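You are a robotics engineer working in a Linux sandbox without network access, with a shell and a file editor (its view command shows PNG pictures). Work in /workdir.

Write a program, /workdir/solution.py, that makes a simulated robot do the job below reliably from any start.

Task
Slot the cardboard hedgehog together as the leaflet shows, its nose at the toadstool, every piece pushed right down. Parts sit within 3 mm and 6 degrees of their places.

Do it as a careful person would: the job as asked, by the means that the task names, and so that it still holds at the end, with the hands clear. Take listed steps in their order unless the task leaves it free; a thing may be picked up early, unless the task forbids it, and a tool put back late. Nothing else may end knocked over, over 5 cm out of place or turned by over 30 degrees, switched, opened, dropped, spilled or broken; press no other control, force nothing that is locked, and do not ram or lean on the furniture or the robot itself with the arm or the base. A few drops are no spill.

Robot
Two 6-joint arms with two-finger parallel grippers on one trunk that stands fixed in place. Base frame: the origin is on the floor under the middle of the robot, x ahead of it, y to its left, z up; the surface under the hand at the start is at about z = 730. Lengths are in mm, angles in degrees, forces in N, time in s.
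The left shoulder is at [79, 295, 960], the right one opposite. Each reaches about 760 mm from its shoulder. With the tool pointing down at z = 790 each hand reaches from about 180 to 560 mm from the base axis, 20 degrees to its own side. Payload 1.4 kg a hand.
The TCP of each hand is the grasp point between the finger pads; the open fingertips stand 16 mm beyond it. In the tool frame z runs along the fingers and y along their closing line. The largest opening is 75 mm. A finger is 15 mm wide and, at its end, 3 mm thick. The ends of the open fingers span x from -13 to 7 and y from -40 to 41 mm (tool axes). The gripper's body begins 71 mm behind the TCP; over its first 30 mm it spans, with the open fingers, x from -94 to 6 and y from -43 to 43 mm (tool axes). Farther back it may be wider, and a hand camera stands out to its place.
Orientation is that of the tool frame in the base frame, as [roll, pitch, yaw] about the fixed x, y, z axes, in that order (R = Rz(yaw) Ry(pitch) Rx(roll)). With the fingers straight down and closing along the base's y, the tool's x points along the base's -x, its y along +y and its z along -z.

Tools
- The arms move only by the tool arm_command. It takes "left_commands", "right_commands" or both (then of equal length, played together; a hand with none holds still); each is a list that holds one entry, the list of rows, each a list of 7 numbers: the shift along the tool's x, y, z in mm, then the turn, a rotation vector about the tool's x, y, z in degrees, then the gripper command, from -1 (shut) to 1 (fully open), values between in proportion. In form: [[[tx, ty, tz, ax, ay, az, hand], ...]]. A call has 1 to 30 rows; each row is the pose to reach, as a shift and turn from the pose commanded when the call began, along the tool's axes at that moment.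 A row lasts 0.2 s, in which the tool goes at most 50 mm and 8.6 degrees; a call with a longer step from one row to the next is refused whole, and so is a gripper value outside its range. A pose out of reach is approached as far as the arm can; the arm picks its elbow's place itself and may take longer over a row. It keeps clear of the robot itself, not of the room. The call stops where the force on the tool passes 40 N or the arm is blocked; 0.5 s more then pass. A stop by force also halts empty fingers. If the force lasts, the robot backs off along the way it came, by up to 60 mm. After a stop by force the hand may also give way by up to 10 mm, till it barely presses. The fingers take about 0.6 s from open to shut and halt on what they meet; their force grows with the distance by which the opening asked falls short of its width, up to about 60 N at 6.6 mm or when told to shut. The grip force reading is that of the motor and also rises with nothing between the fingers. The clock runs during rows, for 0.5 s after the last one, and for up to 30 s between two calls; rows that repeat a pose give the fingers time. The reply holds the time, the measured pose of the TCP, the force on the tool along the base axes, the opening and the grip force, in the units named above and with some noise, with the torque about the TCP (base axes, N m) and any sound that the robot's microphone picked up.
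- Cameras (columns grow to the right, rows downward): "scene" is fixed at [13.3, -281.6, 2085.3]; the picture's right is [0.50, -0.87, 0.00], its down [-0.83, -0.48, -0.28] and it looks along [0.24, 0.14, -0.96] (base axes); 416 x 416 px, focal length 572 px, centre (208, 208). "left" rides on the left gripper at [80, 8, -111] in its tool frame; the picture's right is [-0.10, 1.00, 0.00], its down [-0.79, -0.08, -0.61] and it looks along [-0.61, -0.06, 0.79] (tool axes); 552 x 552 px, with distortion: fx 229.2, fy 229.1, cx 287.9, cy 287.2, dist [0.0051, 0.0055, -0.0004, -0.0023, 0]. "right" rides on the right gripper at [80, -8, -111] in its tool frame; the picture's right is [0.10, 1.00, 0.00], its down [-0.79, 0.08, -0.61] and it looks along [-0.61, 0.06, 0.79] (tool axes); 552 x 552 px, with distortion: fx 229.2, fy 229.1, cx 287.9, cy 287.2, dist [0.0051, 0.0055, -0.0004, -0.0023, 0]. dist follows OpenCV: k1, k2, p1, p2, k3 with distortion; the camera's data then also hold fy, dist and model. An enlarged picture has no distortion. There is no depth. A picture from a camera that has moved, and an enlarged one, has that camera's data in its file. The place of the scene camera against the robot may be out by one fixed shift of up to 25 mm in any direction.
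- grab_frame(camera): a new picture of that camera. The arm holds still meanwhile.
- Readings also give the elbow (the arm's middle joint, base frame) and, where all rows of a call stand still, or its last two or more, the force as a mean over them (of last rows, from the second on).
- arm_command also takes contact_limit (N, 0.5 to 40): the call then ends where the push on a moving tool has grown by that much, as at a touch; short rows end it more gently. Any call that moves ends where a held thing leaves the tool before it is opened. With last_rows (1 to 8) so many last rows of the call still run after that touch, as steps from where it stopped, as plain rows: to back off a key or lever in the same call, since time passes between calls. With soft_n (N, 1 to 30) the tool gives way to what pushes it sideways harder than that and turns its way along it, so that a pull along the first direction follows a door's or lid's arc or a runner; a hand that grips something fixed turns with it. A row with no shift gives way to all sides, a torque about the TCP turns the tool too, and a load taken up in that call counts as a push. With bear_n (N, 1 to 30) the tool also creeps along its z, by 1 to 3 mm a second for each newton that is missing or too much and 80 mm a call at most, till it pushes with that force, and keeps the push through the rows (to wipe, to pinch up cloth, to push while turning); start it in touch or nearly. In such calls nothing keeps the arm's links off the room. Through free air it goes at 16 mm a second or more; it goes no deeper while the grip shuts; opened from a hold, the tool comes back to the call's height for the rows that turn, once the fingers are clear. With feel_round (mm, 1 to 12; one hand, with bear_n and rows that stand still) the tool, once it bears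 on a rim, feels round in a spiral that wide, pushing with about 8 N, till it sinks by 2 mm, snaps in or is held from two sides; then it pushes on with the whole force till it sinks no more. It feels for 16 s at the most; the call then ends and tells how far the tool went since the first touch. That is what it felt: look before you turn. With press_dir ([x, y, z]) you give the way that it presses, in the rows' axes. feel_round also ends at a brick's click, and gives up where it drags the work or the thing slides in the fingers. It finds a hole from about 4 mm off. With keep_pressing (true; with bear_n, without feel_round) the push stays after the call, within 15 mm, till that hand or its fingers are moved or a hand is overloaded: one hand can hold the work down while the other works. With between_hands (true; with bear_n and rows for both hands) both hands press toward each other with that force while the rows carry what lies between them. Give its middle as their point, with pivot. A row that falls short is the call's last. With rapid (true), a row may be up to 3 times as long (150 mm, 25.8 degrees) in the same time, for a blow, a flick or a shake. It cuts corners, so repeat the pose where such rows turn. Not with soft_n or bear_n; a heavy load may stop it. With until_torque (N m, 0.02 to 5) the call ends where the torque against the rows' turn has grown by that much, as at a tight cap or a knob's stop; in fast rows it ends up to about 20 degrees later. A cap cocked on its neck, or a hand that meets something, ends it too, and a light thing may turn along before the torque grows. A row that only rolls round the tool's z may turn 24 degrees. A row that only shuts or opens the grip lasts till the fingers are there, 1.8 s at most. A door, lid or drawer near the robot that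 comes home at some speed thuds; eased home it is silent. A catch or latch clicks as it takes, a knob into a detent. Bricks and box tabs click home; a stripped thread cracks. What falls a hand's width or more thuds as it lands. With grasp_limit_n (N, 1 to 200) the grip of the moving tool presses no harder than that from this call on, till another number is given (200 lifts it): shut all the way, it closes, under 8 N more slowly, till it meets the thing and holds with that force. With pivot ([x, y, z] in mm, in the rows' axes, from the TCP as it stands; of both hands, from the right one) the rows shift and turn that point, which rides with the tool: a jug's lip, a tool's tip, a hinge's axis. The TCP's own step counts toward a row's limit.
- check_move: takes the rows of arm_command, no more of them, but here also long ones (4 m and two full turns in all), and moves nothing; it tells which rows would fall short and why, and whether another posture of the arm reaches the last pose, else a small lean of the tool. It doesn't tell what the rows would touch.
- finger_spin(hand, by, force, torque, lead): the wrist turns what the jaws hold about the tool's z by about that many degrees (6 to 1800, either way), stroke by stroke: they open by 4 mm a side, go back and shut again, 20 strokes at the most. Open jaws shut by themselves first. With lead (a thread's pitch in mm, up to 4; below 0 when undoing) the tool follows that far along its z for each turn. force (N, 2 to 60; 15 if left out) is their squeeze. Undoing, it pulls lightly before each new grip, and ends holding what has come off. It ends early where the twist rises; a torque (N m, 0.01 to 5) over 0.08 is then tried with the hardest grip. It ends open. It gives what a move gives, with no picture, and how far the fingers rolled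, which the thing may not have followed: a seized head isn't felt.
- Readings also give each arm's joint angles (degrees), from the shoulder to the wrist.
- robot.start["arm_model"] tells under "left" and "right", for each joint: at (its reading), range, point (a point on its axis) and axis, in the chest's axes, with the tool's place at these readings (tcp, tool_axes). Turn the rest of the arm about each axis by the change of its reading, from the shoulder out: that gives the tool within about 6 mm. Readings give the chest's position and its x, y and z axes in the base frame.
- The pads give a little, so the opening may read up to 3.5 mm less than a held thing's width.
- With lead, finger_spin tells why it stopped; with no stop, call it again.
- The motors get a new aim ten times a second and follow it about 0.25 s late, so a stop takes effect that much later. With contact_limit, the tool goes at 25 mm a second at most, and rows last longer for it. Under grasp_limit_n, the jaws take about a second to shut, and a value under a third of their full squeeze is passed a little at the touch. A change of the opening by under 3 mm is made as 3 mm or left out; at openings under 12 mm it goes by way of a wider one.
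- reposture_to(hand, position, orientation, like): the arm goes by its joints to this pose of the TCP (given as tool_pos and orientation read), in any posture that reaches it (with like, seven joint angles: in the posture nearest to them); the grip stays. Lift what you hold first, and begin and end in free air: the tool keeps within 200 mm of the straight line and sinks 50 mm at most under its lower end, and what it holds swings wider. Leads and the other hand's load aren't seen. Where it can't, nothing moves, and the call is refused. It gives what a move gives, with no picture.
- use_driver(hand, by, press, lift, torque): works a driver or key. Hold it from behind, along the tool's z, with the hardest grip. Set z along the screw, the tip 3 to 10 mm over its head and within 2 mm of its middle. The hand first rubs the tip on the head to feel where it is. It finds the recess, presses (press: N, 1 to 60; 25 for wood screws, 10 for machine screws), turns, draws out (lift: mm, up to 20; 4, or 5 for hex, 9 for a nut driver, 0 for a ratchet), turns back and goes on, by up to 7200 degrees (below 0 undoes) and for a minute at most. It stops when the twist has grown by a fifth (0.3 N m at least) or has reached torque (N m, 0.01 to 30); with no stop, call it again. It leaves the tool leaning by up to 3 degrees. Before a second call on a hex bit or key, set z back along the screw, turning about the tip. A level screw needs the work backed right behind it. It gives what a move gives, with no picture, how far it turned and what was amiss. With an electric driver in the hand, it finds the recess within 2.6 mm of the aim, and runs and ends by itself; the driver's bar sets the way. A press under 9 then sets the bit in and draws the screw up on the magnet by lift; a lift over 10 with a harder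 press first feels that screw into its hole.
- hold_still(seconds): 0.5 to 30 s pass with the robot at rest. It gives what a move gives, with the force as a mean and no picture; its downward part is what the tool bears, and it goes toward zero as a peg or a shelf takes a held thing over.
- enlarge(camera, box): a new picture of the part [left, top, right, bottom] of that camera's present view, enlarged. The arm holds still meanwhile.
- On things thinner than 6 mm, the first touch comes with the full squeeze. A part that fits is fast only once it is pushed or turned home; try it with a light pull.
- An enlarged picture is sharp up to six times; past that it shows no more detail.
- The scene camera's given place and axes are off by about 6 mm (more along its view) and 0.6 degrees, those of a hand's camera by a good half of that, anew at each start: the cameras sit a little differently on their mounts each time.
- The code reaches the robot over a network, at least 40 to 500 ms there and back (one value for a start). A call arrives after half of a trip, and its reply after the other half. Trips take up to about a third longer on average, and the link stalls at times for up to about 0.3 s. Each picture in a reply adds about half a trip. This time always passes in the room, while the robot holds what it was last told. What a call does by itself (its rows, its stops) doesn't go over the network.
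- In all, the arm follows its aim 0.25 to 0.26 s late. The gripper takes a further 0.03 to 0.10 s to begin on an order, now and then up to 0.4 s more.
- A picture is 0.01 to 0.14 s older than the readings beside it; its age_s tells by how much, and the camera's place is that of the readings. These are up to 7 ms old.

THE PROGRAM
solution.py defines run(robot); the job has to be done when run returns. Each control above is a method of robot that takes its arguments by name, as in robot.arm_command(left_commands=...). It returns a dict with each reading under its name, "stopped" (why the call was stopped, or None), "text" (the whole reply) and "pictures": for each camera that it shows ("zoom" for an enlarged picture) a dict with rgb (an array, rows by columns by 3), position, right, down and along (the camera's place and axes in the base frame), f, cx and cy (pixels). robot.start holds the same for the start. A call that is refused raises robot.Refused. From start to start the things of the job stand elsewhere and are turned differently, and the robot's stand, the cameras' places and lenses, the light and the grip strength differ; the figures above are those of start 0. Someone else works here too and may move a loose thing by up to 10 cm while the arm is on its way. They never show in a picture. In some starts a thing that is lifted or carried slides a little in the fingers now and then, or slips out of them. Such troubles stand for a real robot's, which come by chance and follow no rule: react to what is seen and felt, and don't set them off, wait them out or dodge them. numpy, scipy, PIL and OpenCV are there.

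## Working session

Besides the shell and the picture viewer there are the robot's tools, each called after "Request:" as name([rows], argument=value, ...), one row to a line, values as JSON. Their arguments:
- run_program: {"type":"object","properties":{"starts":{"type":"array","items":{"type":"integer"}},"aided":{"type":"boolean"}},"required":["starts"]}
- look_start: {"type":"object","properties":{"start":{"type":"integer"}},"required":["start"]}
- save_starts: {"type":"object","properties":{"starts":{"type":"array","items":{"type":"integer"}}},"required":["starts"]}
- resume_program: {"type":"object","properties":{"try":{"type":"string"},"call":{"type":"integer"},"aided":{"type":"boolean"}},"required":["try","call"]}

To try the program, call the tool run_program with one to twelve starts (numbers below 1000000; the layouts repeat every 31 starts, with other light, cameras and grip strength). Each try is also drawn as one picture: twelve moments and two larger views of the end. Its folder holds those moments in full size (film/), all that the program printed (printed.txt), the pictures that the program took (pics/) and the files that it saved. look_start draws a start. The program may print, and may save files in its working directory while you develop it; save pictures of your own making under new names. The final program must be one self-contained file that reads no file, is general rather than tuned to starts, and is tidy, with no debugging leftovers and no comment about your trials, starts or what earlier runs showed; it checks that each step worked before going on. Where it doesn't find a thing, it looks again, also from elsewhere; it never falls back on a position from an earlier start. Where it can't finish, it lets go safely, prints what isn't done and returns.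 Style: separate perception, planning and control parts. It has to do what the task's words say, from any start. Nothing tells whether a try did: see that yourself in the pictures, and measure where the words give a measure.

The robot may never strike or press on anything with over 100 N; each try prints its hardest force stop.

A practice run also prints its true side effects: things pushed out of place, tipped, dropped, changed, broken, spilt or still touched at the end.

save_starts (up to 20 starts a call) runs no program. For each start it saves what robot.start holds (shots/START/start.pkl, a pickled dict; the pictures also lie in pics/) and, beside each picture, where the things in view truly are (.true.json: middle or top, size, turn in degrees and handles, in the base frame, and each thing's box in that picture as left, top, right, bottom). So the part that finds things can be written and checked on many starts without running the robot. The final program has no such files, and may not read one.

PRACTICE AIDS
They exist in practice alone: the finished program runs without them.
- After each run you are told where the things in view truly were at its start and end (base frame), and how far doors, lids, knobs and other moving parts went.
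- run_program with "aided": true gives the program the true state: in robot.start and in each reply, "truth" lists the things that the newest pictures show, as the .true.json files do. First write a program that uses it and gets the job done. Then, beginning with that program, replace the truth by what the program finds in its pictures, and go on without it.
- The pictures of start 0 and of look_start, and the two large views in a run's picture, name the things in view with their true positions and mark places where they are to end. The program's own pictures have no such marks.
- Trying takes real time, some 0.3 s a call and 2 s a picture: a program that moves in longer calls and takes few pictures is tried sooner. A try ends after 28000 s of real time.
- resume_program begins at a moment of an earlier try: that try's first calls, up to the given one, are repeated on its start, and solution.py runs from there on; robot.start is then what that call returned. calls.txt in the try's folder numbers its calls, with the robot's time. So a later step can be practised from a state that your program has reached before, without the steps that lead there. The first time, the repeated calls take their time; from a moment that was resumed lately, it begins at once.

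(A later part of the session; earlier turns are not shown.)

```bash
cd /workdir; cat dev/c1_geom.py dev/c2_kit.py
```

```text
"""Slots the cardboard hedgehog together on its plinth, in the order of the leaflet.

Lengths are in mm, angles in degrees, forces in N. Poses are 4x4 matrices in the kit frame: its
origin lies on the mat under the middle of the plinth, y points to the nose and z up.
"""
from collections import namedtuple
from itertools import permutations

import cv2
import numpy as np
from scipy.ndimage import gaussian_filter1d
from scipy.optimize import linear_sum_assignment
from scipy.spatial.transform import Rotation

# ======================================================================================
# Geometry
# ======================================================================================


def turn(vector):
    """The rotation matrix of a rotation vector."""
    return cv2.Rodrigues(np.radians(np.asarray(vector, float)))[0]


def turn_of(matrix):
    """The rotation vector of a rotation matrix, or of each in a stack."""
    return Rotation.from_matrix(matrix.reshape(-1, 3, 3)).as_rotvec(degrees=True).reshape(matrix.shape[:-1])


def pose(position=(0, 0, 0), rotation=(0, 0, 0)):
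    """A pose from a position and a rotation vector or matrix."""
    rotation = np.asarray(rotation, float)
    result = np.eye(4)
    result[:3, :3] = turn(rotation) if rotation.ndim == 1 else rotation
    result[:3, 3] = position
    return result


def squared_up(matrix):
    """The rotation nearest to a matrix of rounded numbers."""
    u, _, v = np.linalg.svd(np.asarray(matrix, float))
    return u @ v


def inverse(a):
    return pose(-a[:3, :3].T @ a[:3, 3], a[:3, :3].T)


def carry(a, points):
    """Points taken from a pose's frame to the outer one; a stack of poses gives a stack of point sets."""
    shift = a[:3, 3] if a.ndim == 2 else a[..., None, :3, 3]
    return np.asarray(points, float) @ np.swapaxes(a[..., :3, :3], -1, -2) + shift


def nudged(a, step):
    """The pose shifted and turned about its own origin, along the outer frame's axes."""
    return pose(a[:3, 3] + step[:3], turn(step[3:]) @ a[:3, :3])


def raised(a, height):
    return pose((0, 0, height)) @ a


def gap(a, b):
    """The step with which nudged() takes a to b; either may be a stack of poses."""
    rotation = b[..., :3, :3] @ np.swapaxes(a[..., :3, :3], -1, -2)
    return np.concatenate([b[..., :3, 3] - a[..., :3, 3], turn_of(rotation)], -1)


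def between(a, b, share):
    return nudged(a, gap(a, b) * share)


def samples(a, b, spacing, margin):
    """Points along the line from a to b, and its direction at each."""
    a, b = np.asarray(a, float), np.asarray(b, float)
    length = np.linalg.norm(b - a)
    margin = min(margin, 0.35 * length)
    count = max(1, round((length - 2 * margin) / spacing))
    along = margin + (np.arange(count) + 0.5) / count * (length - 2 * margin)
    direction = (b - a) / length
    return a + along[:, None] * direction, np.tile(direction, (count, 1))


def joined(parts):
    return tuple(np.concatenate(column) for column in zip(*parts))


def loop_samples(corners, spacing, margin):
    return joined([samples(a, b, spacing, margin) for a, b in zip(corners, np.roll(corners, -1, 0))])


def rectangle(x, y, half_x, half_y, z):
    return np.array([[x - half_x, y - half_y, z], [x + half_x, y - half_y, z],
                     [x + half_x, y + half_y, z], [x - half_x, y + half_y, z]], float)


class Chain:
    """The kinematics of one arm in the base frame. Joint angles and poses may come in stacks."""

    def __init__(self, start, side):
        model = start["arm_model"][side]
        self.used = [i for i, axis in enumerate(model["axis"]) if np.linalg.norm(axis) > 0.5]
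        chest = pose(start["chest position"], squared_up(np.transpose(start["chest axes"])))
        self.home = np.array(model["at"])[self.used]
        self.limits = np.array(model["range"])[self.used]
        self.tool = chest @ pose(model["tcp"], squared_up(np.transpose(model["tool_axes"])))
        self.points = carry(chest, np.array(model["point"])[self.used])
        axes = np.array(model["axis"])[self.used] @ chest[:3, :3].T
        self.axes = axes / np.linalg.norm(axes, axis=1)[:, None]
        self.twists = np.zeros((6, 4, 4))
        for twist, axis, point in zip(self.twists, self.axes, self.points):
            twist[:3, :3], twist[:3, 3] = np.cross(np.eye(3), axis), np.cross(point, axis)

    def links(self, joints):
        """The tool's pose, and each joint's axis and a point on it."""
        angles = np.radians(joints - self.home)[..., None, None]
        motions = np.eye(4) + np.sin(angles) * self.twists + (1 - np.cos(angles)) * (self.twists @ self.twists)
        for k in range(1, 6):
            motions[..., k, :, :] = motions[..., k - 1, :, :] @ motions[..., k, :, :]
        axes = (motions[..., :3, :3] @ self.axes[..., None])[..., 0]
        points = (motions[..., :3, :3] @ self.points[..., None])[..., 0] + motions[..., :3, 3]
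        return motions[..., 5, :, :] @ self.tool, axes, points

    def forward(self, joints):
        """The tool's pose, and how it moves for a degree of each joint."""
        tool, axes, points = self.links(joints)
        shifts = np.radians(np.cross(axes, tool[..., None, :3, 3] - points))
        return tool, np.swapaxes(np.concatenate([shifts, axes], -1), -1, -2)

    def solve(self, goal, joints, limits):
        """The joint angles within limits that come nearest to a pose, and by how much they miss it."""
        weight = np.array([1, 1, 1, 3, 3, 3.0])
        joints = np.broadcast_to(joints, goal.shape[:-2] + (6,))
        for _ in range(25):
            tool, jacobian = self.forward(joints)
            miss = gap(tool, goal) * weight
            if np.abs(miss).max() < 0.005:
                break
            jacobian = jacobian * weight[:, None]
            pull = (miss[..., None, :] @ jacobian)[..., 0, :]
            stuck = ((joints <= limits[:, 0]) & (pull < 0)) | ((joints >= limits[:, 1]) & (pull > 0))
            damping = np.eye(6) * (0.02 + 1e4 * stuck[..., None])
            step = np.linalg.solve(np.swapaxes(jacobian, -1, -2) @ jacobian + damping, pull[..., None])[..., 0]
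            step *= 20 / np.maximum(np.abs(step).max(-1, keepdims=True), 20)
            joints = np.clip(joints + step, limits[:, 0], limits[:, 1])
        return joints, np.abs(miss).max(-1)
# ======================================================================================
# The kit: shapes of the pieces and where the leaflet puts them
# ======================================================================================

CARD = 5.0
PLINTH_TOP = 18.0
RIB_SLOTS = [80.5 - 23 * k for k in range(9)]
LEG_SLOTS = [46.0, -69.0]
NOSE_SLOT = 123.0
FLANK_SIDE = 11.0
TOADSTOOL_SLOT = (-46.0, 112.0)
FINGER_FACE = 6.5
FINGER_OUTLINE = [(1.0, 12.3), (2.3, 12.3), (7.3, -14.5), (17.9, -40)]


class Slab:
    """A flat shape: an outline in its x-z plane, counter-clockwise, with a thickness along its y."""

    def __init__(self, outline, thickness=CARD):
        self.outline = np.array(outline, float)
        self.half = thickness / 2
        (left, bottom), (right, top) = self.outline.min(0), self.outline.max(0)
        self.low, self.high = np.array([left, -self.half, bottom]), np.array([right, self.half, top])
        self._corner = np.array([left, bottom]) - 15
        mask = np.zeros(np.ceil([2 * (top - bottom) + 60, 2 * (right - left) + 60]).astype(int), np.uint8)
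        cv2.fillPoly(mask, [np.round((self.outline - self._corner) * 32).astype(np.int32)], 1, shift=4)
        self._distance = (cv2.distanceTransform(1 - mask, cv2.DIST_L2, 5) - cv2.distanceTransform(mask, cv2.DIST_L2, 5)) / 2

    def beside(self, points):
        """How far points lie outside the outline (negative inside), exact up to 15 mm."""
        return read_at(self._distance, (points[..., ::2] - self._corner) * 2)

    def distance(self, points):
        return np.maximum(self.beside(points), np.abs(points[..., 1]) - self.half)

    def rim_points(self, spacing):
        """Points around the outline, in the middle plane."""
        corners = np.insert(self.outline, 1, 0, axis=1)
        return np.r_[corners, loop_samples(corners, spacing, 0)[0]]

    def face_points(self, spacing, margin):
        """A lattice of points in the middle plane, at least 'margin' inside the outline."""
        x, z = np.meshgrid(np.arange(self.low[0], self.high[0], spacing), np.arange(self.low[2], self.high[2], spacing))
        points = np.stack([x.ravel(), 0 * x.ravel(), z.ravel()], 1)
        return points[self.beside(points) < -margin]


def block(length, thickness, height):
    return Slab([(-length / 2, 0), (length / 2, 0), (length / 2, height), (-length / 2, height)], thickness)


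def slot(x, mouth, end):
    """The corners of a slot with a flared mouth, for an outline that runs counter-clockwise."""
    way = np.sign(end - mouth)
    side = [(5.0, mouth), (2.8, mouth + 4.2 * way), (2.8, end)]
    return [(x - way * dx, z) for dx, z in side] + [(x + way * dx, z) for dx, z in side[::-1]]


def mirrored(half):
    return list(half) + [(-x, z) for x, z in half[::-1] if x > 0]


def arc(x, z, radius, angles):
    return [(x + radius * np.cos(a), z + radius * np.sin(a)) for a in np.radians(angles)]


def rib(radius, notch=()):
    spines = [arc(0, 4, radius - 11 * (k % 2), [10 * k])[0] for k in range(9)]
    return Slab(mirrored(slot(FLANK_SIDE, 0, 16) + [(radius - 10, 0)] + spines + list(notch or [(0, radius - 7)])))


SHAPES = {
    "leg arch": Slab(mirrored([(10, 26), (16, 11), (20, 11), (20, 3.5), (22.2, 0), (37.8, 0), (40, 3.5), (40, 11),
                               (44, 11), (42, 33), (26, 57)] + slot(FLANK_SIDE, 57, 45))),
    "flank": Slab([(-104, 0)] + slot(LEG_SLOTS[1], 0, 12) + slot(LEG_SLOTS[0], 0, 12) + [(100, 0), (134, 16), (134, 26)]
                  + slot(NOSE_SLOT, 26, 18) + [(110, 26), (90, 46)] + [c for y in RIB_SLOTS for c in slot(y, 46, 32)]
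                  + [(-111, 46), (-120, 36), (-120, 14)]),
    "brown rib": rib(74, notch=[(2.8, 69), (2.8, 57)]),
    "red rib": rib(66),
    "orange rib": rib(58),
    "yellow rib": rib(50),
    "nose": Slab(mirrored(slot(FLANK_SIDE, 0, 11) + [(20, 0), (22, 15), (17, 29), (7, 35)])),
    "ears": Slab(mirrored(slot(FLANK_SIDE, 0, 14) + [(24, 0), (28, 22)] + arc(21, 41, 10, np.linspace(-80, 188, 13)))),
    "toadstool": Slab(mirrored([(4.4, 0), (7, 3.5), (7, 11), (9, 11), (6, 33)] + arc(0, 33, 19, np.linspace(0, 90, 7))[:-1] + [(0, 52)])),
    "apple": Slab(mirrored(slot(11.5, 0, 10) + [(21, 0), (21, 6)] + [(28 * x, 27 + 30 * z) for x, z in arc(0, 0, 1, range(-30, 76, 15))]
                           + [(2, 56), (2, 66)])),
}

PLINTH = block(130, 270, PLINTH_TOP)
PLINTH_EDGES = joined([loop_samples(rectangle(0, 0, 65, 135, PLINTH_TOP), 3.5, 10),
                       loop_samples(rectangle(*TOADSTOOL_SLOT, 2.8, 7.25, PLINTH_TOP)[::-1], 2.2, 1.3)]
                      + [loop_samples(rectangle(x, y, 10.25, 2.8, PLINTH_TOP)[::-1], 2.2, 1.3)
                         for x in (-30, 30) for y in LEG_SLOTS])
MESH = 20
GRID = joined([samples((x, y, 0.2), (x + dx, y + dy, 0.2), 5.5, 2) for x in range(-260, 141, MESH)
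               for y in range(-400, 401, MESH) for dx, dy in ((MESH, 0), (0, MESH))])


def unblocked(eye, points, blockers, margin):
    """Which points the eye sees past the blockers, (slab, pose) pairs grown by a margin."""
    free = np.ones(len(points), bool)
    for slab, place in blockers:
        back = inverse(place)
        origin = carry(back, eye)
        rays = carry(back, points) - origin
        rays[np.abs(rays) < 1e-9] = 1e-9
        grown = np.array([margin, max(margin, 0.2 - slab.half), margin])
        a, b = (slab.low - grown - origin) / rays, (slab.high + grown - origin) / rays
        enter, leave = np.maximum(np.minimum(a, b).max(1), 0), np.minimum(np.maximum(a, b).min(1), 1)
        hit = np.flatnonzero((leave > enter) & free)
        if len(hit):
            shares = enter[hit, None] + (leave - enter)[hit, None] * np.linspace(0, 1, 16)
            free[hit] = slab.beside(origin + shares[..., None] * rays[hit, None]).min(1) > margin
    return free


def hand_parts(hand, opening):
    """The gripper as slabs: layers of the two wedge-shaped fingers, and the body."""
    parts = [(slab, hand @ pose((0, sign * (opening / 2 + y), 0))) for slab, y in FINGER_LAYERS for sign in (1, -1)]
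    return parts + [(HAND_BODY, hand)]


def finger_layer(inner, outer, tip):
    return Slab([(7, -72), (7, tip), (tip - 22, tip), (-62, -40), (-62, -72)], outer - inner), (inner + outer) / 2


FINGER_LAYERS = [finger_layer(0, 4, 16), finger_layer(4, 7.5, 4), finger_layer(7.5, 13, -13),
                 finger_layer(13, 21, -26), finger_layer(21, 33, -40)]
HAND_BODY = Slab([(8, -135), (8, -66), (-94, -66), (-94, -135)], 104)



def hand_points(opening):
    """Points all over the fingers, the gripper's body and the camera."""
    points = []
    for z in np.arange(16, -70, -4.0):
        outer = np.interp(-z, [-16, 9, 19, 31, 45, 70], [3, 7, 12, 18, 27, 36])
        for x in np.linspace(max(z - 22, -62), 7, 4 + int(16 - z) // 6):
            points += [(x, sign * (opening / 2 + y), z) for sign in (1, -1) for y in (0, outer)]
    for slab in (HAND_BODY, HAND_CAMERA):
        lattice = np.stack(np.meshgrid(*np.linspace(slab.low, slab.high, 8).T), -1).reshape(-1, 3)
        points += list(lattice[((lattice == slab.low) | (lattice == slab.high)).any(1)])
    return np.array(points)


DECK = (block(344, 1000, 372), pose((0, 0, 500)))
HAND_CAMERA = Slab([(104, -150), (104, -94), (8, -94), (8, -150)], 64)
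HOLDERS = {name: block({"leg arch": 80, "flank": 180}.get(name, min(60, 2 * shape.high[0] - 8)), 18, 13)
           for name, shape in SHAPES.items()}

Seat = namedtuple("Seat", "name pose depth")


def seat(name, x, y, z, depth, yaw=0):
    """A piece's place in the hedgehog, and how deep it has to be pushed down to get there."""
    return Seat(name, pose((x, y, z), (0, 0, yaw)), depth)


LEAFLET = ([[seat("leg arch", 0, y, 7, 11) for y in LEG_SLOTS],
            [seat("flank", x, 0, 40, 24, 90) for x in (FLANK_SIDE, -FLANK_SIDE)]]
           + [[seat(colour + " rib", 0, RIB_SLOTS[k], 56, 30) for k in (4 - out, 5 + out)]
              for out, colour in enumerate(("brown", "red", "orange", "yellow"))]
           + [[seat("nose", 0, NOSE_SLOT, 47, 19)], [seat("ears", 0, RIB_SLOTS[0], 58, 28)],
              [seat("toadstool", *TOADSTOOL_SLOT, 7, 11, 90)], [seat("apple", 0, -23, 103, 26, 90)]])
```

```bash
cd /workdir; cat dev/c3_see.py | head -420
```

```text
# ======================================================================================
# Perception
# ======================================================================================


class View:
    """A picture with its lens; 'pose' is where the camera stood in the kit frame."""

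    def __init__(self, picture):
        self.rgb = np.asarray(picture["rgb"], np.float32)
        axes = np.transpose([picture["right"], picture["down"], picture["along"]])
        self.reported = pose(picture["position"], squared_up(axes))
        self.pose = self.reported
        self.focal = np.array([picture["f"], picture.get("fy", picture["f"])])
        self.centre = np.array([picture["cx"], picture["cy"]]) - 0.5
        self.distortion = np.array(picture.get("dist", np.zeros(5)), float)
        self.size = np.array(self.rgb.shape[1::-1])
        self.smooth = cv2.GaussianBlur(self.rgb, (0, 0), 1.2)

    def project(self, points, camera=None):
        """The pixels of points, and whether they lie in front of the lens."""
        local = carry(inverse(self.pose if camera is None else camera), points)
        depth = np.maximum(local[..., 2], 1.0)
        x, y = local[..., 0] / depth, local[..., 1] / depth
        k1, k2, p1, p2, k3 = self.distortion
        r2 = np.minimum(x * x + y * y, 6.0)
        radial = 1 + r2 * (k1 + r2 * (k2 + r2 * k3))
        bent = np.stack([x * radial + 2 * p1 * x * y + p2 * (r2 + 2 * x * x),
                         y * radial + p1 * (r2 + 2 * y * y) + 2 * p2 * x * y], -1)
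        return bent * self.focal + self.centre, (local[..., 2] > 20) & (r2 < 4.5)

    def inside(self, pixels, margin):
        return ((pixels > margin) & (pixels < self.size - 1 - margin)).all(-1)

    def colours(self, points, sharp=False):
        """The colours at points; black for those out of view."""
        pixels, ahead = self.project(points.reshape(-1, 3))
        colours = read_at(self.rgb if sharp else self.smooth, pixels) * (ahead & self.inside(pixels, 0))[:, None]
        return colours.reshape(points.shape)


def read_at(image, pixels):
    """The image's values at an array of pixels."""
    flat = np.asarray(pixels, np.float32).reshape(-1, 2)
    grid = np.zeros((len(flat) // 256 + 1, 256, 2), np.float32)
    grid.reshape(-1, 2)[:len(flat)] = flat
    values = cv2.remap(image, grid, None, cv2.INTER_LINEAR, borderMode=cv2.BORDER_REPLICATE)
    return values.reshape(-1, *image.shape[2:])[:len(flat)].reshape(pixels.shape[:-1] + image.shape[2:])


class Probes:
    """Colour profiles across projected edge samples; their offsets grow towards the edge's left."""
    PAD = 10

    def __init__(self, view, points, directions, reach, along=2):
        pixels, ahead = view.project(points)
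        tangent = view.project(points + 0.1 * directions)[0] - pixels
        tangent /= np.linalg.norm(tangent, axis=1)[:, None] + 1e-9
        self.index = np.flatnonzero(ahead & view.inside(pixels, reach + 3))
        self.points, self.pixels, tangent = points[self.index], pixels[self.index], tangent[self.index]
        self.normal = tangent[:, ::-1] * [1, -1]
        half = int(np.ceil(2 * reach)) + self.PAD
        self.offsets = np.arange(-half, half + 1) / 2
        across = self.pixels[:, None] + self.offsets[:, None] * self.normal[:, None]
        self.colours = np.mean([read_at(view.rgb, across + k * tangent[:, None]) for k in range(-along, along + 1)], 0)

    @staticmethod
    def slope(profiles):
        return 2 * gaussian_filter1d(profiles, 2.0, axis=1, order=1, mode="nearest")

    def best(self, score, peak):
        """The pixel of each profile's highest score, centred on the top of 'peak' there, and that score."""
        rows = np.arange(len(score))
        at = score[:, self.PAD:-self.PAD].argmax(1) + self.PAD
        strength = np.where((at > self.PAD) & (at < len(self.offsets) - self.PAD - 1), score[rows, at], 0)
        for _ in range(2):
            at = at + np.stack([peak[rows, at + k] for k in (-1, 0, 1)]).argmax(0) - 1
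        before, top, after = (peak[rows, at + k] for k in (-1, 0, 1))
        fine = np.clip(0.5 * (before - after) / np.minimum(before - 2 * top + after, -1e-9), -1, 1)
        return self.pixels + (self.offsets[at] + 0.5 * fine)[:, None] * self.normal, strength

    def steps(self):
        """Steps from dark to bright."""
        green = self.colours[..., 1]
        slope = self.slope(green) / (green.mean(1, keepdims=True) + 15)
        return self.best(slope, slope)

    def lines(self):
        """Thin bright lines."""
        bright = self.colours.sum(2)
        slope = self.slope(bright) / (bright.mean(1, keepdims=True) + 20)
        ridge = -2 * np.gradient(slope, axis=1)
        return self.best(ridge - 0.5 * np.abs(slope), ridge)

    def borders(self, colour, shading):
        """Places where a material of this colour ends; 'shading' weighs a change of brightness."""
        change = self.slope(self.colours) / (0.5 * (colour + self.colours.mean(1, keepdims=True)) + 15)
        change = colour_size(change, shading)
        member = likeness(self.colours, colour, shading)
        return self.best((np.roll(member, -5, 1) - np.roll(member, 5, 1)) * np.sqrt(change), change)


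def colour_size(change, shading):
    """The size of a relative change of colour, with the change of brightness weighted apart."""
    level = change.mean(-1)
    return np.sqrt(((change - level[..., None]) ** 2).sum(-1) + (shading * level) ** 2)


def likeness(colours, colour, shading):
    """From 1 for the same material down to 0."""
    return np.exp(-0.5 * (colour_size(np.log((colours + 15) / (colour + 15)), shading) / 0.16) ** 2)


def robust_fit(residuals, count, scale, spread, start=None, rounds=5):
    """Gauss-Newton with a Cauchy loss of the given scale, held to zero by priors of the given spread.
    Gives the parameters, the residuals and the parameters' covariance."""
    x = np.zeros(count) if start is None else np.array(start, float)
    prior = np.diag(1 / np.square(spread)) if np.ndim(spread) == 1 else np.linalg.inv(spread)
    r = residuals(x)
    jacobian = np.stack([(residuals(x + 0.01 * unit) - r) / 0.01 for unit in np.eye(count)], 1)
    for _ in range(rounds):
        weighted = jacobian.T / (1 + (r / scale) ** 2) / scale ** 2
        information = weighted @ jacobian + prior
        x = x - np.linalg.solve(information, weighted @ r + prior @ x)
        r = residuals(x)
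    return x, r, np.linalg.inv(information)


def is_plinth(rgb):
    red, green, blue = np.moveaxis(rgb, -1, 0)
    return (green > 1.2 * red) & (green > 1.45 * blue) & (green > 45)


def is_mat(rgb):
    red, green, blue = np.moveaxis(rgb, -1, 0)
    return (green > 1.1 * red) & (blue > 0.85 * red) & (green < 1.6 * blue) & (green > 20)


def is_ground(rgb):
    return is_plinth(rgb) | is_mat(rgb)


Fix = namedtuple("Fix", "camera plinth spread rim_count grid_count rim_agreement grid_agreement")


def slid(place, step):
    """A pose shifted by step[:2] on the mat and turned by step[2]."""
    return nudged(place, np.array([step[0], step[1], 0, 0, 0, step[2]]))


def level(place):
    """The pose on the mat that is nearest to a pose."""
    return slid(np.eye(4), [*place[:2, 3], np.degrees(np.arctan2(place[1, 0], place[0, 0]))])


def lattice(low, high, spacing, z):
    """Points in rows and columns on a level plane."""
    x, y = np.meshgrid(np.arange(low[0], high[0], spacing), np.arange(low[1], high[1], spacing))
    return np.stack([x, y, np.full_like(x, z, float)], -1)


def patches(mask, points):
    """For each connected patch of a mask over a lattice: the pose of its long axis, its length and its width."""
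    count, labels = cv2.connectedComponents(mask.astype(np.uint8))
    for label in range(1, count):
        middle, sides, angle = cv2.minAreaRect(points[labels == label, :2].astype(np.float32))
        yield pose((*middle, 0), (0, 0, angle if sides[0] > sides[1] else angle + 90)), max(sides), min(sides)


def spot_plinth(view, near):
    """The rough pose at which the plinth covers most green and least mat, turned as little as may be from 'near'."""
    points = lattice(near[:2, 3] - 400, near[:2, 3] + 400, 4, PLINTH_TOP)
    colours = view.colours(points)
    evidence = is_plinth(colours).astype(np.float32) - is_mat(colours)
    offsets, found = lattice((-152, -152), (153, 153), 4, 0), []
    for yaw in range(-90, 90, 4):
        rotation = turn((0, 0, yaw)) @ near[:3, :3]
        footprint = (np.abs(offsets @ rotation) <= PLINTH.high).all(-1).astype(np.float32)
        score = cv2.filter2D(evidence, -1, footprint / footprint.sum(), borderType=cv2.BORDER_CONSTANT)
        score -= np.linalg.norm(points - near[:3, 3], axis=-1) / 5000 + abs(yaw) / 3000
        found.append((score.max(), pose(points.reshape(-1, 3)[score.argmax()] * (1, 1, 0), rotation)))
    return max(found, key=lambda entry: entry[0])[1]


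def grid_crossing(view):
    """The crossing of the mat's lines that lies nearest to the origin."""
    points = lattice((-160, -200), (100, 200), 0.5, 0)
    colours = view.colours(points, sharp=True)
    bright = np.log(colours.sum(-1) + 30).astype(np.float32)
    on_mat = cv2.erode(is_mat(view.colours(points)).astype(np.uint8), np.ones((15, 15)))
    lines = (bright - cv2.GaussianBlur(bright, (0, 0), 5)) * on_mat
    phases = [lines.sum(axis).reshape(-1, 2 * MESH).sum(0).argmax() / 2 for axis in (0, 1)]
    return (np.array(phases) + MESH / 2) % MESH - MESH / 2


def agreement(directions, fitting):
    """The share of edge samples that fit, in the direction where it is worse. A few samples count for little."""
    along_x = np.abs(directions[:, 0]) > 0.5
    return min((fitting[part].sum() + 6) / (part.sum() + 6) for part in (along_x, ~along_x))


def fit_camera(view, guess, doubt, plinth, spread, blockers, use_grid=True):
    """Fits a view's pose to the mat's grid and the plinth's edges, and the plinth's pose along with it.
    The guess may be out by 'doubt' mm on the mat, the plinth by the standard errors 'spread' (x, y, turn)."""
    view.pose, eye = guess, guess[:3, 3]
    rim = [a[unblocked(eye, carry(plinth, PLINTH_EDGES[0]), blockers, 2.0 + min(spread[0], 1))] for a in PLINTH_EDGES]
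    near = np.linalg.norm(GRID[0] - eye, axis=1) < min(1.7 * view.focal[0], 520) * use_grid
    near[near] = unblocked(eye, GRID[0][near], [*blockers, (PLINTH, plinth)], 2.5)
    grid = [a[near] for a in GRID]
    to_pixels = view.focal[0] / max(eye[2], 150)
    reaches = [r for r in (30, 18, 10, 6, 3.5) if r < 1.6 * doubt + 3 * spread[0]] + [2.2, 1.3]
    priors = np.r_[np.array([1, 1, 1, 0.25, 0.25, 0.25]) * max(doubt, 2) / 3, spread]
    step = np.zeros(9)
    for reach in reaches:
        place = slid(plinth, step[6:])
        edges = Probes(view, carry(place, rim[0]), rim[1] @ place[:3, :3].T, max(reach * to_pixels, 2))
        found, strength = edges.steps()
        on_rim = (strength > 0.035) & is_plinth(read_at(view.smooth, found + 3 * edges.normal))
        rim_points, seen = rim[0][edges.index][on_rim], [(found[on_rim], edges.normal[on_rim])]
        wanted = slice(None) if min(reach, doubt) < 7 else slice(0)
        lines = Probes(view, grid[0][wanted], grid[1][wanted], max(min(reach, doubt, 6) * to_pixels, 2))
        found, strength = lines.lines()
        on_mat = is_mat(read_at(view.smooth, found + 2 * lines.normal)) & is_mat(read_at(view.smooth, found - 2 * lines.normal))
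        on_grid = (strength > 0.008) & on_mat
        found, normal = joined(seen + [(found[on_grid], lines.normal[on_grid])])

        def residuals(s):
            points = np.r_[carry(slid(plinth, s[6:]), rim_points), lines.points[on_grid]]
            return ((view.project(points, nudged(guess, s[:6]))[0] - found) * normal).sum(1)

        step, r, covariance = robust_fit(residuals, 9, max(0.3, reach * to_pixels / 7), priors, step)
        view.pose = nudged(guess, step[:6])
    on_rim[on_rim], on_grid[on_grid] = np.split(np.abs(r) < 0.7, [len(rim_points)])
    bare = on_rim | np.all([is_ground(read_at(view.smooth, edges.pixels + k * edges.normal)) for k in (-3, 3)], 0)
    return Fix(view.pose, slid(plinth, step[6:]), np.sqrt(np.diag(covariance)[6:]), on_rim.sum(), on_grid.sum(),
               agreement(rim[1][edges.index][bare], on_rim[bare]), agreement(grid[1][lines.index][on_mat], on_grid[on_mat]))


def is_sound(fix):
    return fix.rim_agreement > 0.6 and fix.grid_agreement > 0.35 and fix.grid_count > 35


def camera_by_plinth(view, guess, doubt, plinth):
    """Fits a view's pose to the plinth alone, wherever in the picture that is."""
    view.pose = guess
    camera = plinth @ inverse(spot_plinth(view, plinth)) @ guess
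    for reach in (doubt, doubt, 6):
        fix = fit_camera(view, camera, reach, plinth, np.full(3, 0.01), [], use_grid=False)
        camera = fix.camera
    return fix


def locate_camera(view, doubt, plinth, spread, blockers):
    """Finds a view's pose and the plinth's; gives None if the picture doesn't tell them. When the plinth
    is not where it was expected, either the camera is further out than thought or the plinth was moved."""
    guess = view.pose
    fix = fit_camera(view, guess, doubt, plinth, spread, blockers)
    if not is_sound(fix):
        camera = camera_by_plinth(view, guess, max(doubt, 8), plinth).camera
        moved = level(guess @ inverse(camera) @ plinth)
        others = [fit_camera(view, guess, doubt, moved, np.array([3, 3, 1.0]), blockers)] if doubt < 12 else []
        if np.linalg.norm(gap(guess, camera)[:3]) < 20 + 3 * doubt:
            others.insert(0, fit_camera(view, camera, 3, plinth, spread, blockers))
        LOG('   again', [(f.rim_count, f.grid_count, round(f.rim_agreement, 2), round(f.grid_agreement, 2)) for f in [fix]+others])
        fix = next((other for other in others if is_sound(other) and other.rim_count > fix.rim_count + 20 and other.grid_count > 60), None)
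    view.pose = fix.camera if fix else guess
    return fix


def finger_edges(opening):
    """Samples on the outer outlines of both fingers, as a hand's own camera sees them."""
    parts = []
    for sign in (1, -1):
        corners = [(FINGER_FACE, sign * (opening / 2 + y), z) for y, z in FINGER_OUTLINE][::sign]
        parts += [samples(a, b, spacing, 0.1 * np.linalg.norm(np.subtract(a, b)))
                  for a, b, spacing in zip(corners, corners[1:], (0.15, 1.2, 1.2)[::sign])]
    return joined(parts)


def locate_fingers(shots, guess):
    """The hand's pose in its camera's frame, from pictures of the fingers at known openings."""
    step, spread = np.zeros(6), np.array([4, 4, 8, 0.4, 0.4, 0.4])
    for reach in (9, 5, 2.5, 1.2, 0.8):
        seen = []
        for view, opening in shots:
            view.pose = inverse(nudged(guess, step))
            points, directions = finger_edges(opening)
            pixels = reach * view.focal[0] / 145
            probes = Probes(view, points, directions, pixels, along=1)
            found, strength = probes.steps()
            good = strength > 0.03
            seen.append((view, probes.points[good], found[good], probes.normal[good]))
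        step, r, _ = robust_fit(
            lambda s: np.concatenate([((view.project(points, inverse(nudged(guess, s)))[0] - found) * normal).sum(1)
                                      for view, points, found, normal in seen]),
            6, max(0.5, pixels / 5), spread, step)
    return nudged(guess, step), np.sum(np.abs(r) < 1.0) / sum(len(finger_edges(w)[0]) for _, w in shots)


def piece_edges(slab, eye, spacing):
    """The outline samples of a piece as an eye in its frame sees them, the material on their left:
    those that bound its near face, and those that bound its cut edge against the background."""
    near = 1.0 if eye[1] > 0 else -1.0
    corners = np.insert(slab.outline, 1, 0, axis=1)
    ahead = np.roll(corners, -1, 0) - corners
    facing = (np.cross(ahead, (0, -1, 0)) * (eye - corners)).sum(1) > 0
    front, back = np.array([0, near * slab.half, 0]), np.array([0, -near * slab.half, 0])
    face, cut = [], []
    for k, (a, b) in enumerate(zip(corners, corners + ahead)):
        if abs(eye[1]) > slab.half + 2:
            face.append(samples(a + front, b + front, spacing, 0.7))
        elif facing[k]:
            cut.append(samples(b + front, a + front, spacing, 0.7))
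        if facing[k]:
            cut.append(samples(a + back, b + back, spacing, 0.7))
        if facing[k] != facing[k - 1] and np.cross(ahead[k - 1], ahead[k])[1] < 0:
            ends = (a + front, a + back) if facing[k] else (a + back, a + front)
            cut.append(samples(*ends, 0.8, 0.8))
    result = []
    for parts in (face, cut):
        points, directions = joined(parts) if parts else (np.zeros((0, 3)), np.zeros((0, 3)))
        towards = (eye - points) / np.linalg.norm(eye - points, axis=1)[:, None]
        clear = unblocked(eye, points + 1.5 * towards, [(slab, np.eye(4))], -0.3)
        clear &= np.linalg.norm(np.cross(directions, towards), axis=1) > 0.3
        result.append((points[clear], -near * directions[clear]))
    return result


def material_colour(view, points, directions, inset):
    """The typical colour a little way in from edge samples."""
    probes = Probes(view, points, directions, inset, along=0)
    if len(probes.points) < 4:
        return None
    return np.median(read_at(view.smooth, probes.pixels + inset * probes.normal), axis=0)


def locate_piece(slab, sights, guess, spread):
    """Fits a piece's pose to its outline in pictures, given as (view, blockers) pairs. 'spread' tells how
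    far it may be from the guess, along and about its own axes through its middle.
    Gives the pose, its standard errors and the share of the expected outline found in each picture."""
    middle = pose((slab.low + slab.high) / 2)
    placed = lambda s: guess @ middle @ pose(s[:3], s[3:]) @ inverse(middle)
    size = np.linalg.norm(slab.high - slab.low) / 2
    doubt = 2.5 * (max(spread[:3]) + size * np.radians(max(spread[3:])))
    step, covariance = np.zeros(6), np.diag(np.square(spread))
    for reach in [r for r in (16, 10, 6, 3.5, 2.2) if r < doubt] + [1.4, 0.9, 0.9]:
        place, seen, expected = placed(step), [], []
        for number, (view, blockers) in enumerate(sights):
            eye = carry(inverse(place), view.pose[:3, 3])
            distance = np.linalg.norm(eye - middle[:3, 3])
            to_pixels = view.focal[0] / distance
            slant = abs(eye[1]) / distance
            expected.append(0)
            for (points, directions), is_face in zip(piece_edges(slab, eye, max(1.5, 3 / to_pixels)), (True, False)):
                width = 2 * slab.half * np.sqrt(1 - slant ** 2) if not is_face else 30 * slant
                if width * to_pixels < 4 or (not is_face and reach > 4 and slant > 0.3):
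                    continue
                world, along = carry(place, points), directions @ place[:3, :3].T
                free = unblocked(view.pose[:3, 3], world, blockers, 1.0)
                colour = material_colour(view, world[free], along[free], min(width / 2, max(3.0, reach)) * to_pixels)
                if colour is None:
                    continue
                pixels = max(2.0, (reach if slant > 0.3 else min(reach, 2.2)) * to_pixels)
                probes = Probes(view, world[free], along[free], pixels, along=1)
                found, strength = probes.borders(colour, 0.45 if is_face else 0.15)
                good = strength > 0.06
                expected[-1] += len(good)
                weight = 1 / max(0.4, pixels / 5, 0.15 * to_pixels)
                seen.append((view, points[free][probes.index][good], found[good], weight * probes.normal[good], number))
        if sum(len(s[1]) for s in seen) < 10:
            return guess, np.array(spread, float), [0.0] * len(sights)
        step, r, covariance = robust_fit(
            lambda s: np.concatenate([((view.project(carry(placed(s), points))[0] - found) * normal).sum(1)
                                      for view, points, found, normal, _ in seen]),
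            6, 1.0, np.array(spread, float), step)
    source = np.concatenate([np.full(len(s[1]), s[4]) for s in seen])
    shares = [np.sum(np.abs(r[source == k]) < 2) / max(count, 10) for k, count in enumerate(expected)]
    locate_piece.last = seen, r
    return placed(step), np.sqrt(np.diag(covariance)), shares


def find_footprints(views, known):
    """Patches of the mat that no view shows bare, apart from the known things: (pose, length, width) of each."""
    points = lattice((-300, -420), (180, 420), 1, 10)
    covered = ~np.any([is_mat(view.colours(points)) for view in views], 0)
    for operation in (cv2.MORPH_CLOSE, cv2.MORPH_OPEN):
        covered = cv2.morphologyEx(covered.astype(np.uint8), operation, np.ones((5, 5), np.uint8))
    found = [(place, length, width) for place, length, width in patches(covered, points) if 12 < length < 290 and 8 < width < 50]
    return [patch for patch in found if all(slab.distance(carry(inverse(at), raised(patch[0], 6)[:3, 3])) > 3 for slab, at in known)]


def outline_scores(shape, places, views):
    """How well a shape at each of some nearby places matches the pictures: of one colour inside, of others outside."""
    points, directions = loop_samples(np.insert(shape.outline, 1, 0, axis=1), 5, 2)
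    outward = np.cross(directions, (0, -1, 0))
    usable = (points[:, 2] > 15) & (shape.beside(points - 2.5 * outward) < -1.5) & (shape.beside(points + 3 * outward) > 2)
    points, outward = points[usable], outward[usable]
    scores = []
    for view in views:
        eye = carry(inverse(places[len(places) // 2]), view.pose[:3, 3])
        if abs(eye[1]) < 0.2 * np.linalg.norm(eye):
            continue
        near = np.array([0, np.sign(eye[1]) * shape.half, 0])
        beyond = np.where(((eye - points) * outward).sum(1, keepdims=True) > 0, -near, near)
        inside, outside = (view.colours(carry(places, part), sharp=True)
                           for part in (points + near - 2.5 * outward, points + beyond + 3 * outward))
        colour = np.median(inside, axis=1, keepdims=True)
        match = (likeness(inside, colour, 0.3) * (1 - likeness(outside, colour, 0.3)) * outside.any(-1)).mean(1)
        scores.append(match * ~is_mat(colour[:, 0]))
    return np.sort(scores + [np.zeros(len(places))] * 3, axis=0)[-3:].mean(0)


def match_shape(shape, footprint, views):
    """The best score of a shape that stands on a footprint, and its pose there."""
    place, length, width = footprint
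    reach = shape.high[0] - shape.low[0]
    if not reach - 35 < length < reach + 35:
        return 0, place
    best = 0, place
    for yaw in range(0, 360 if shape.high[0] + shape.low[0] > 1 else 180, 180 if length > 2 * width else 30):
```

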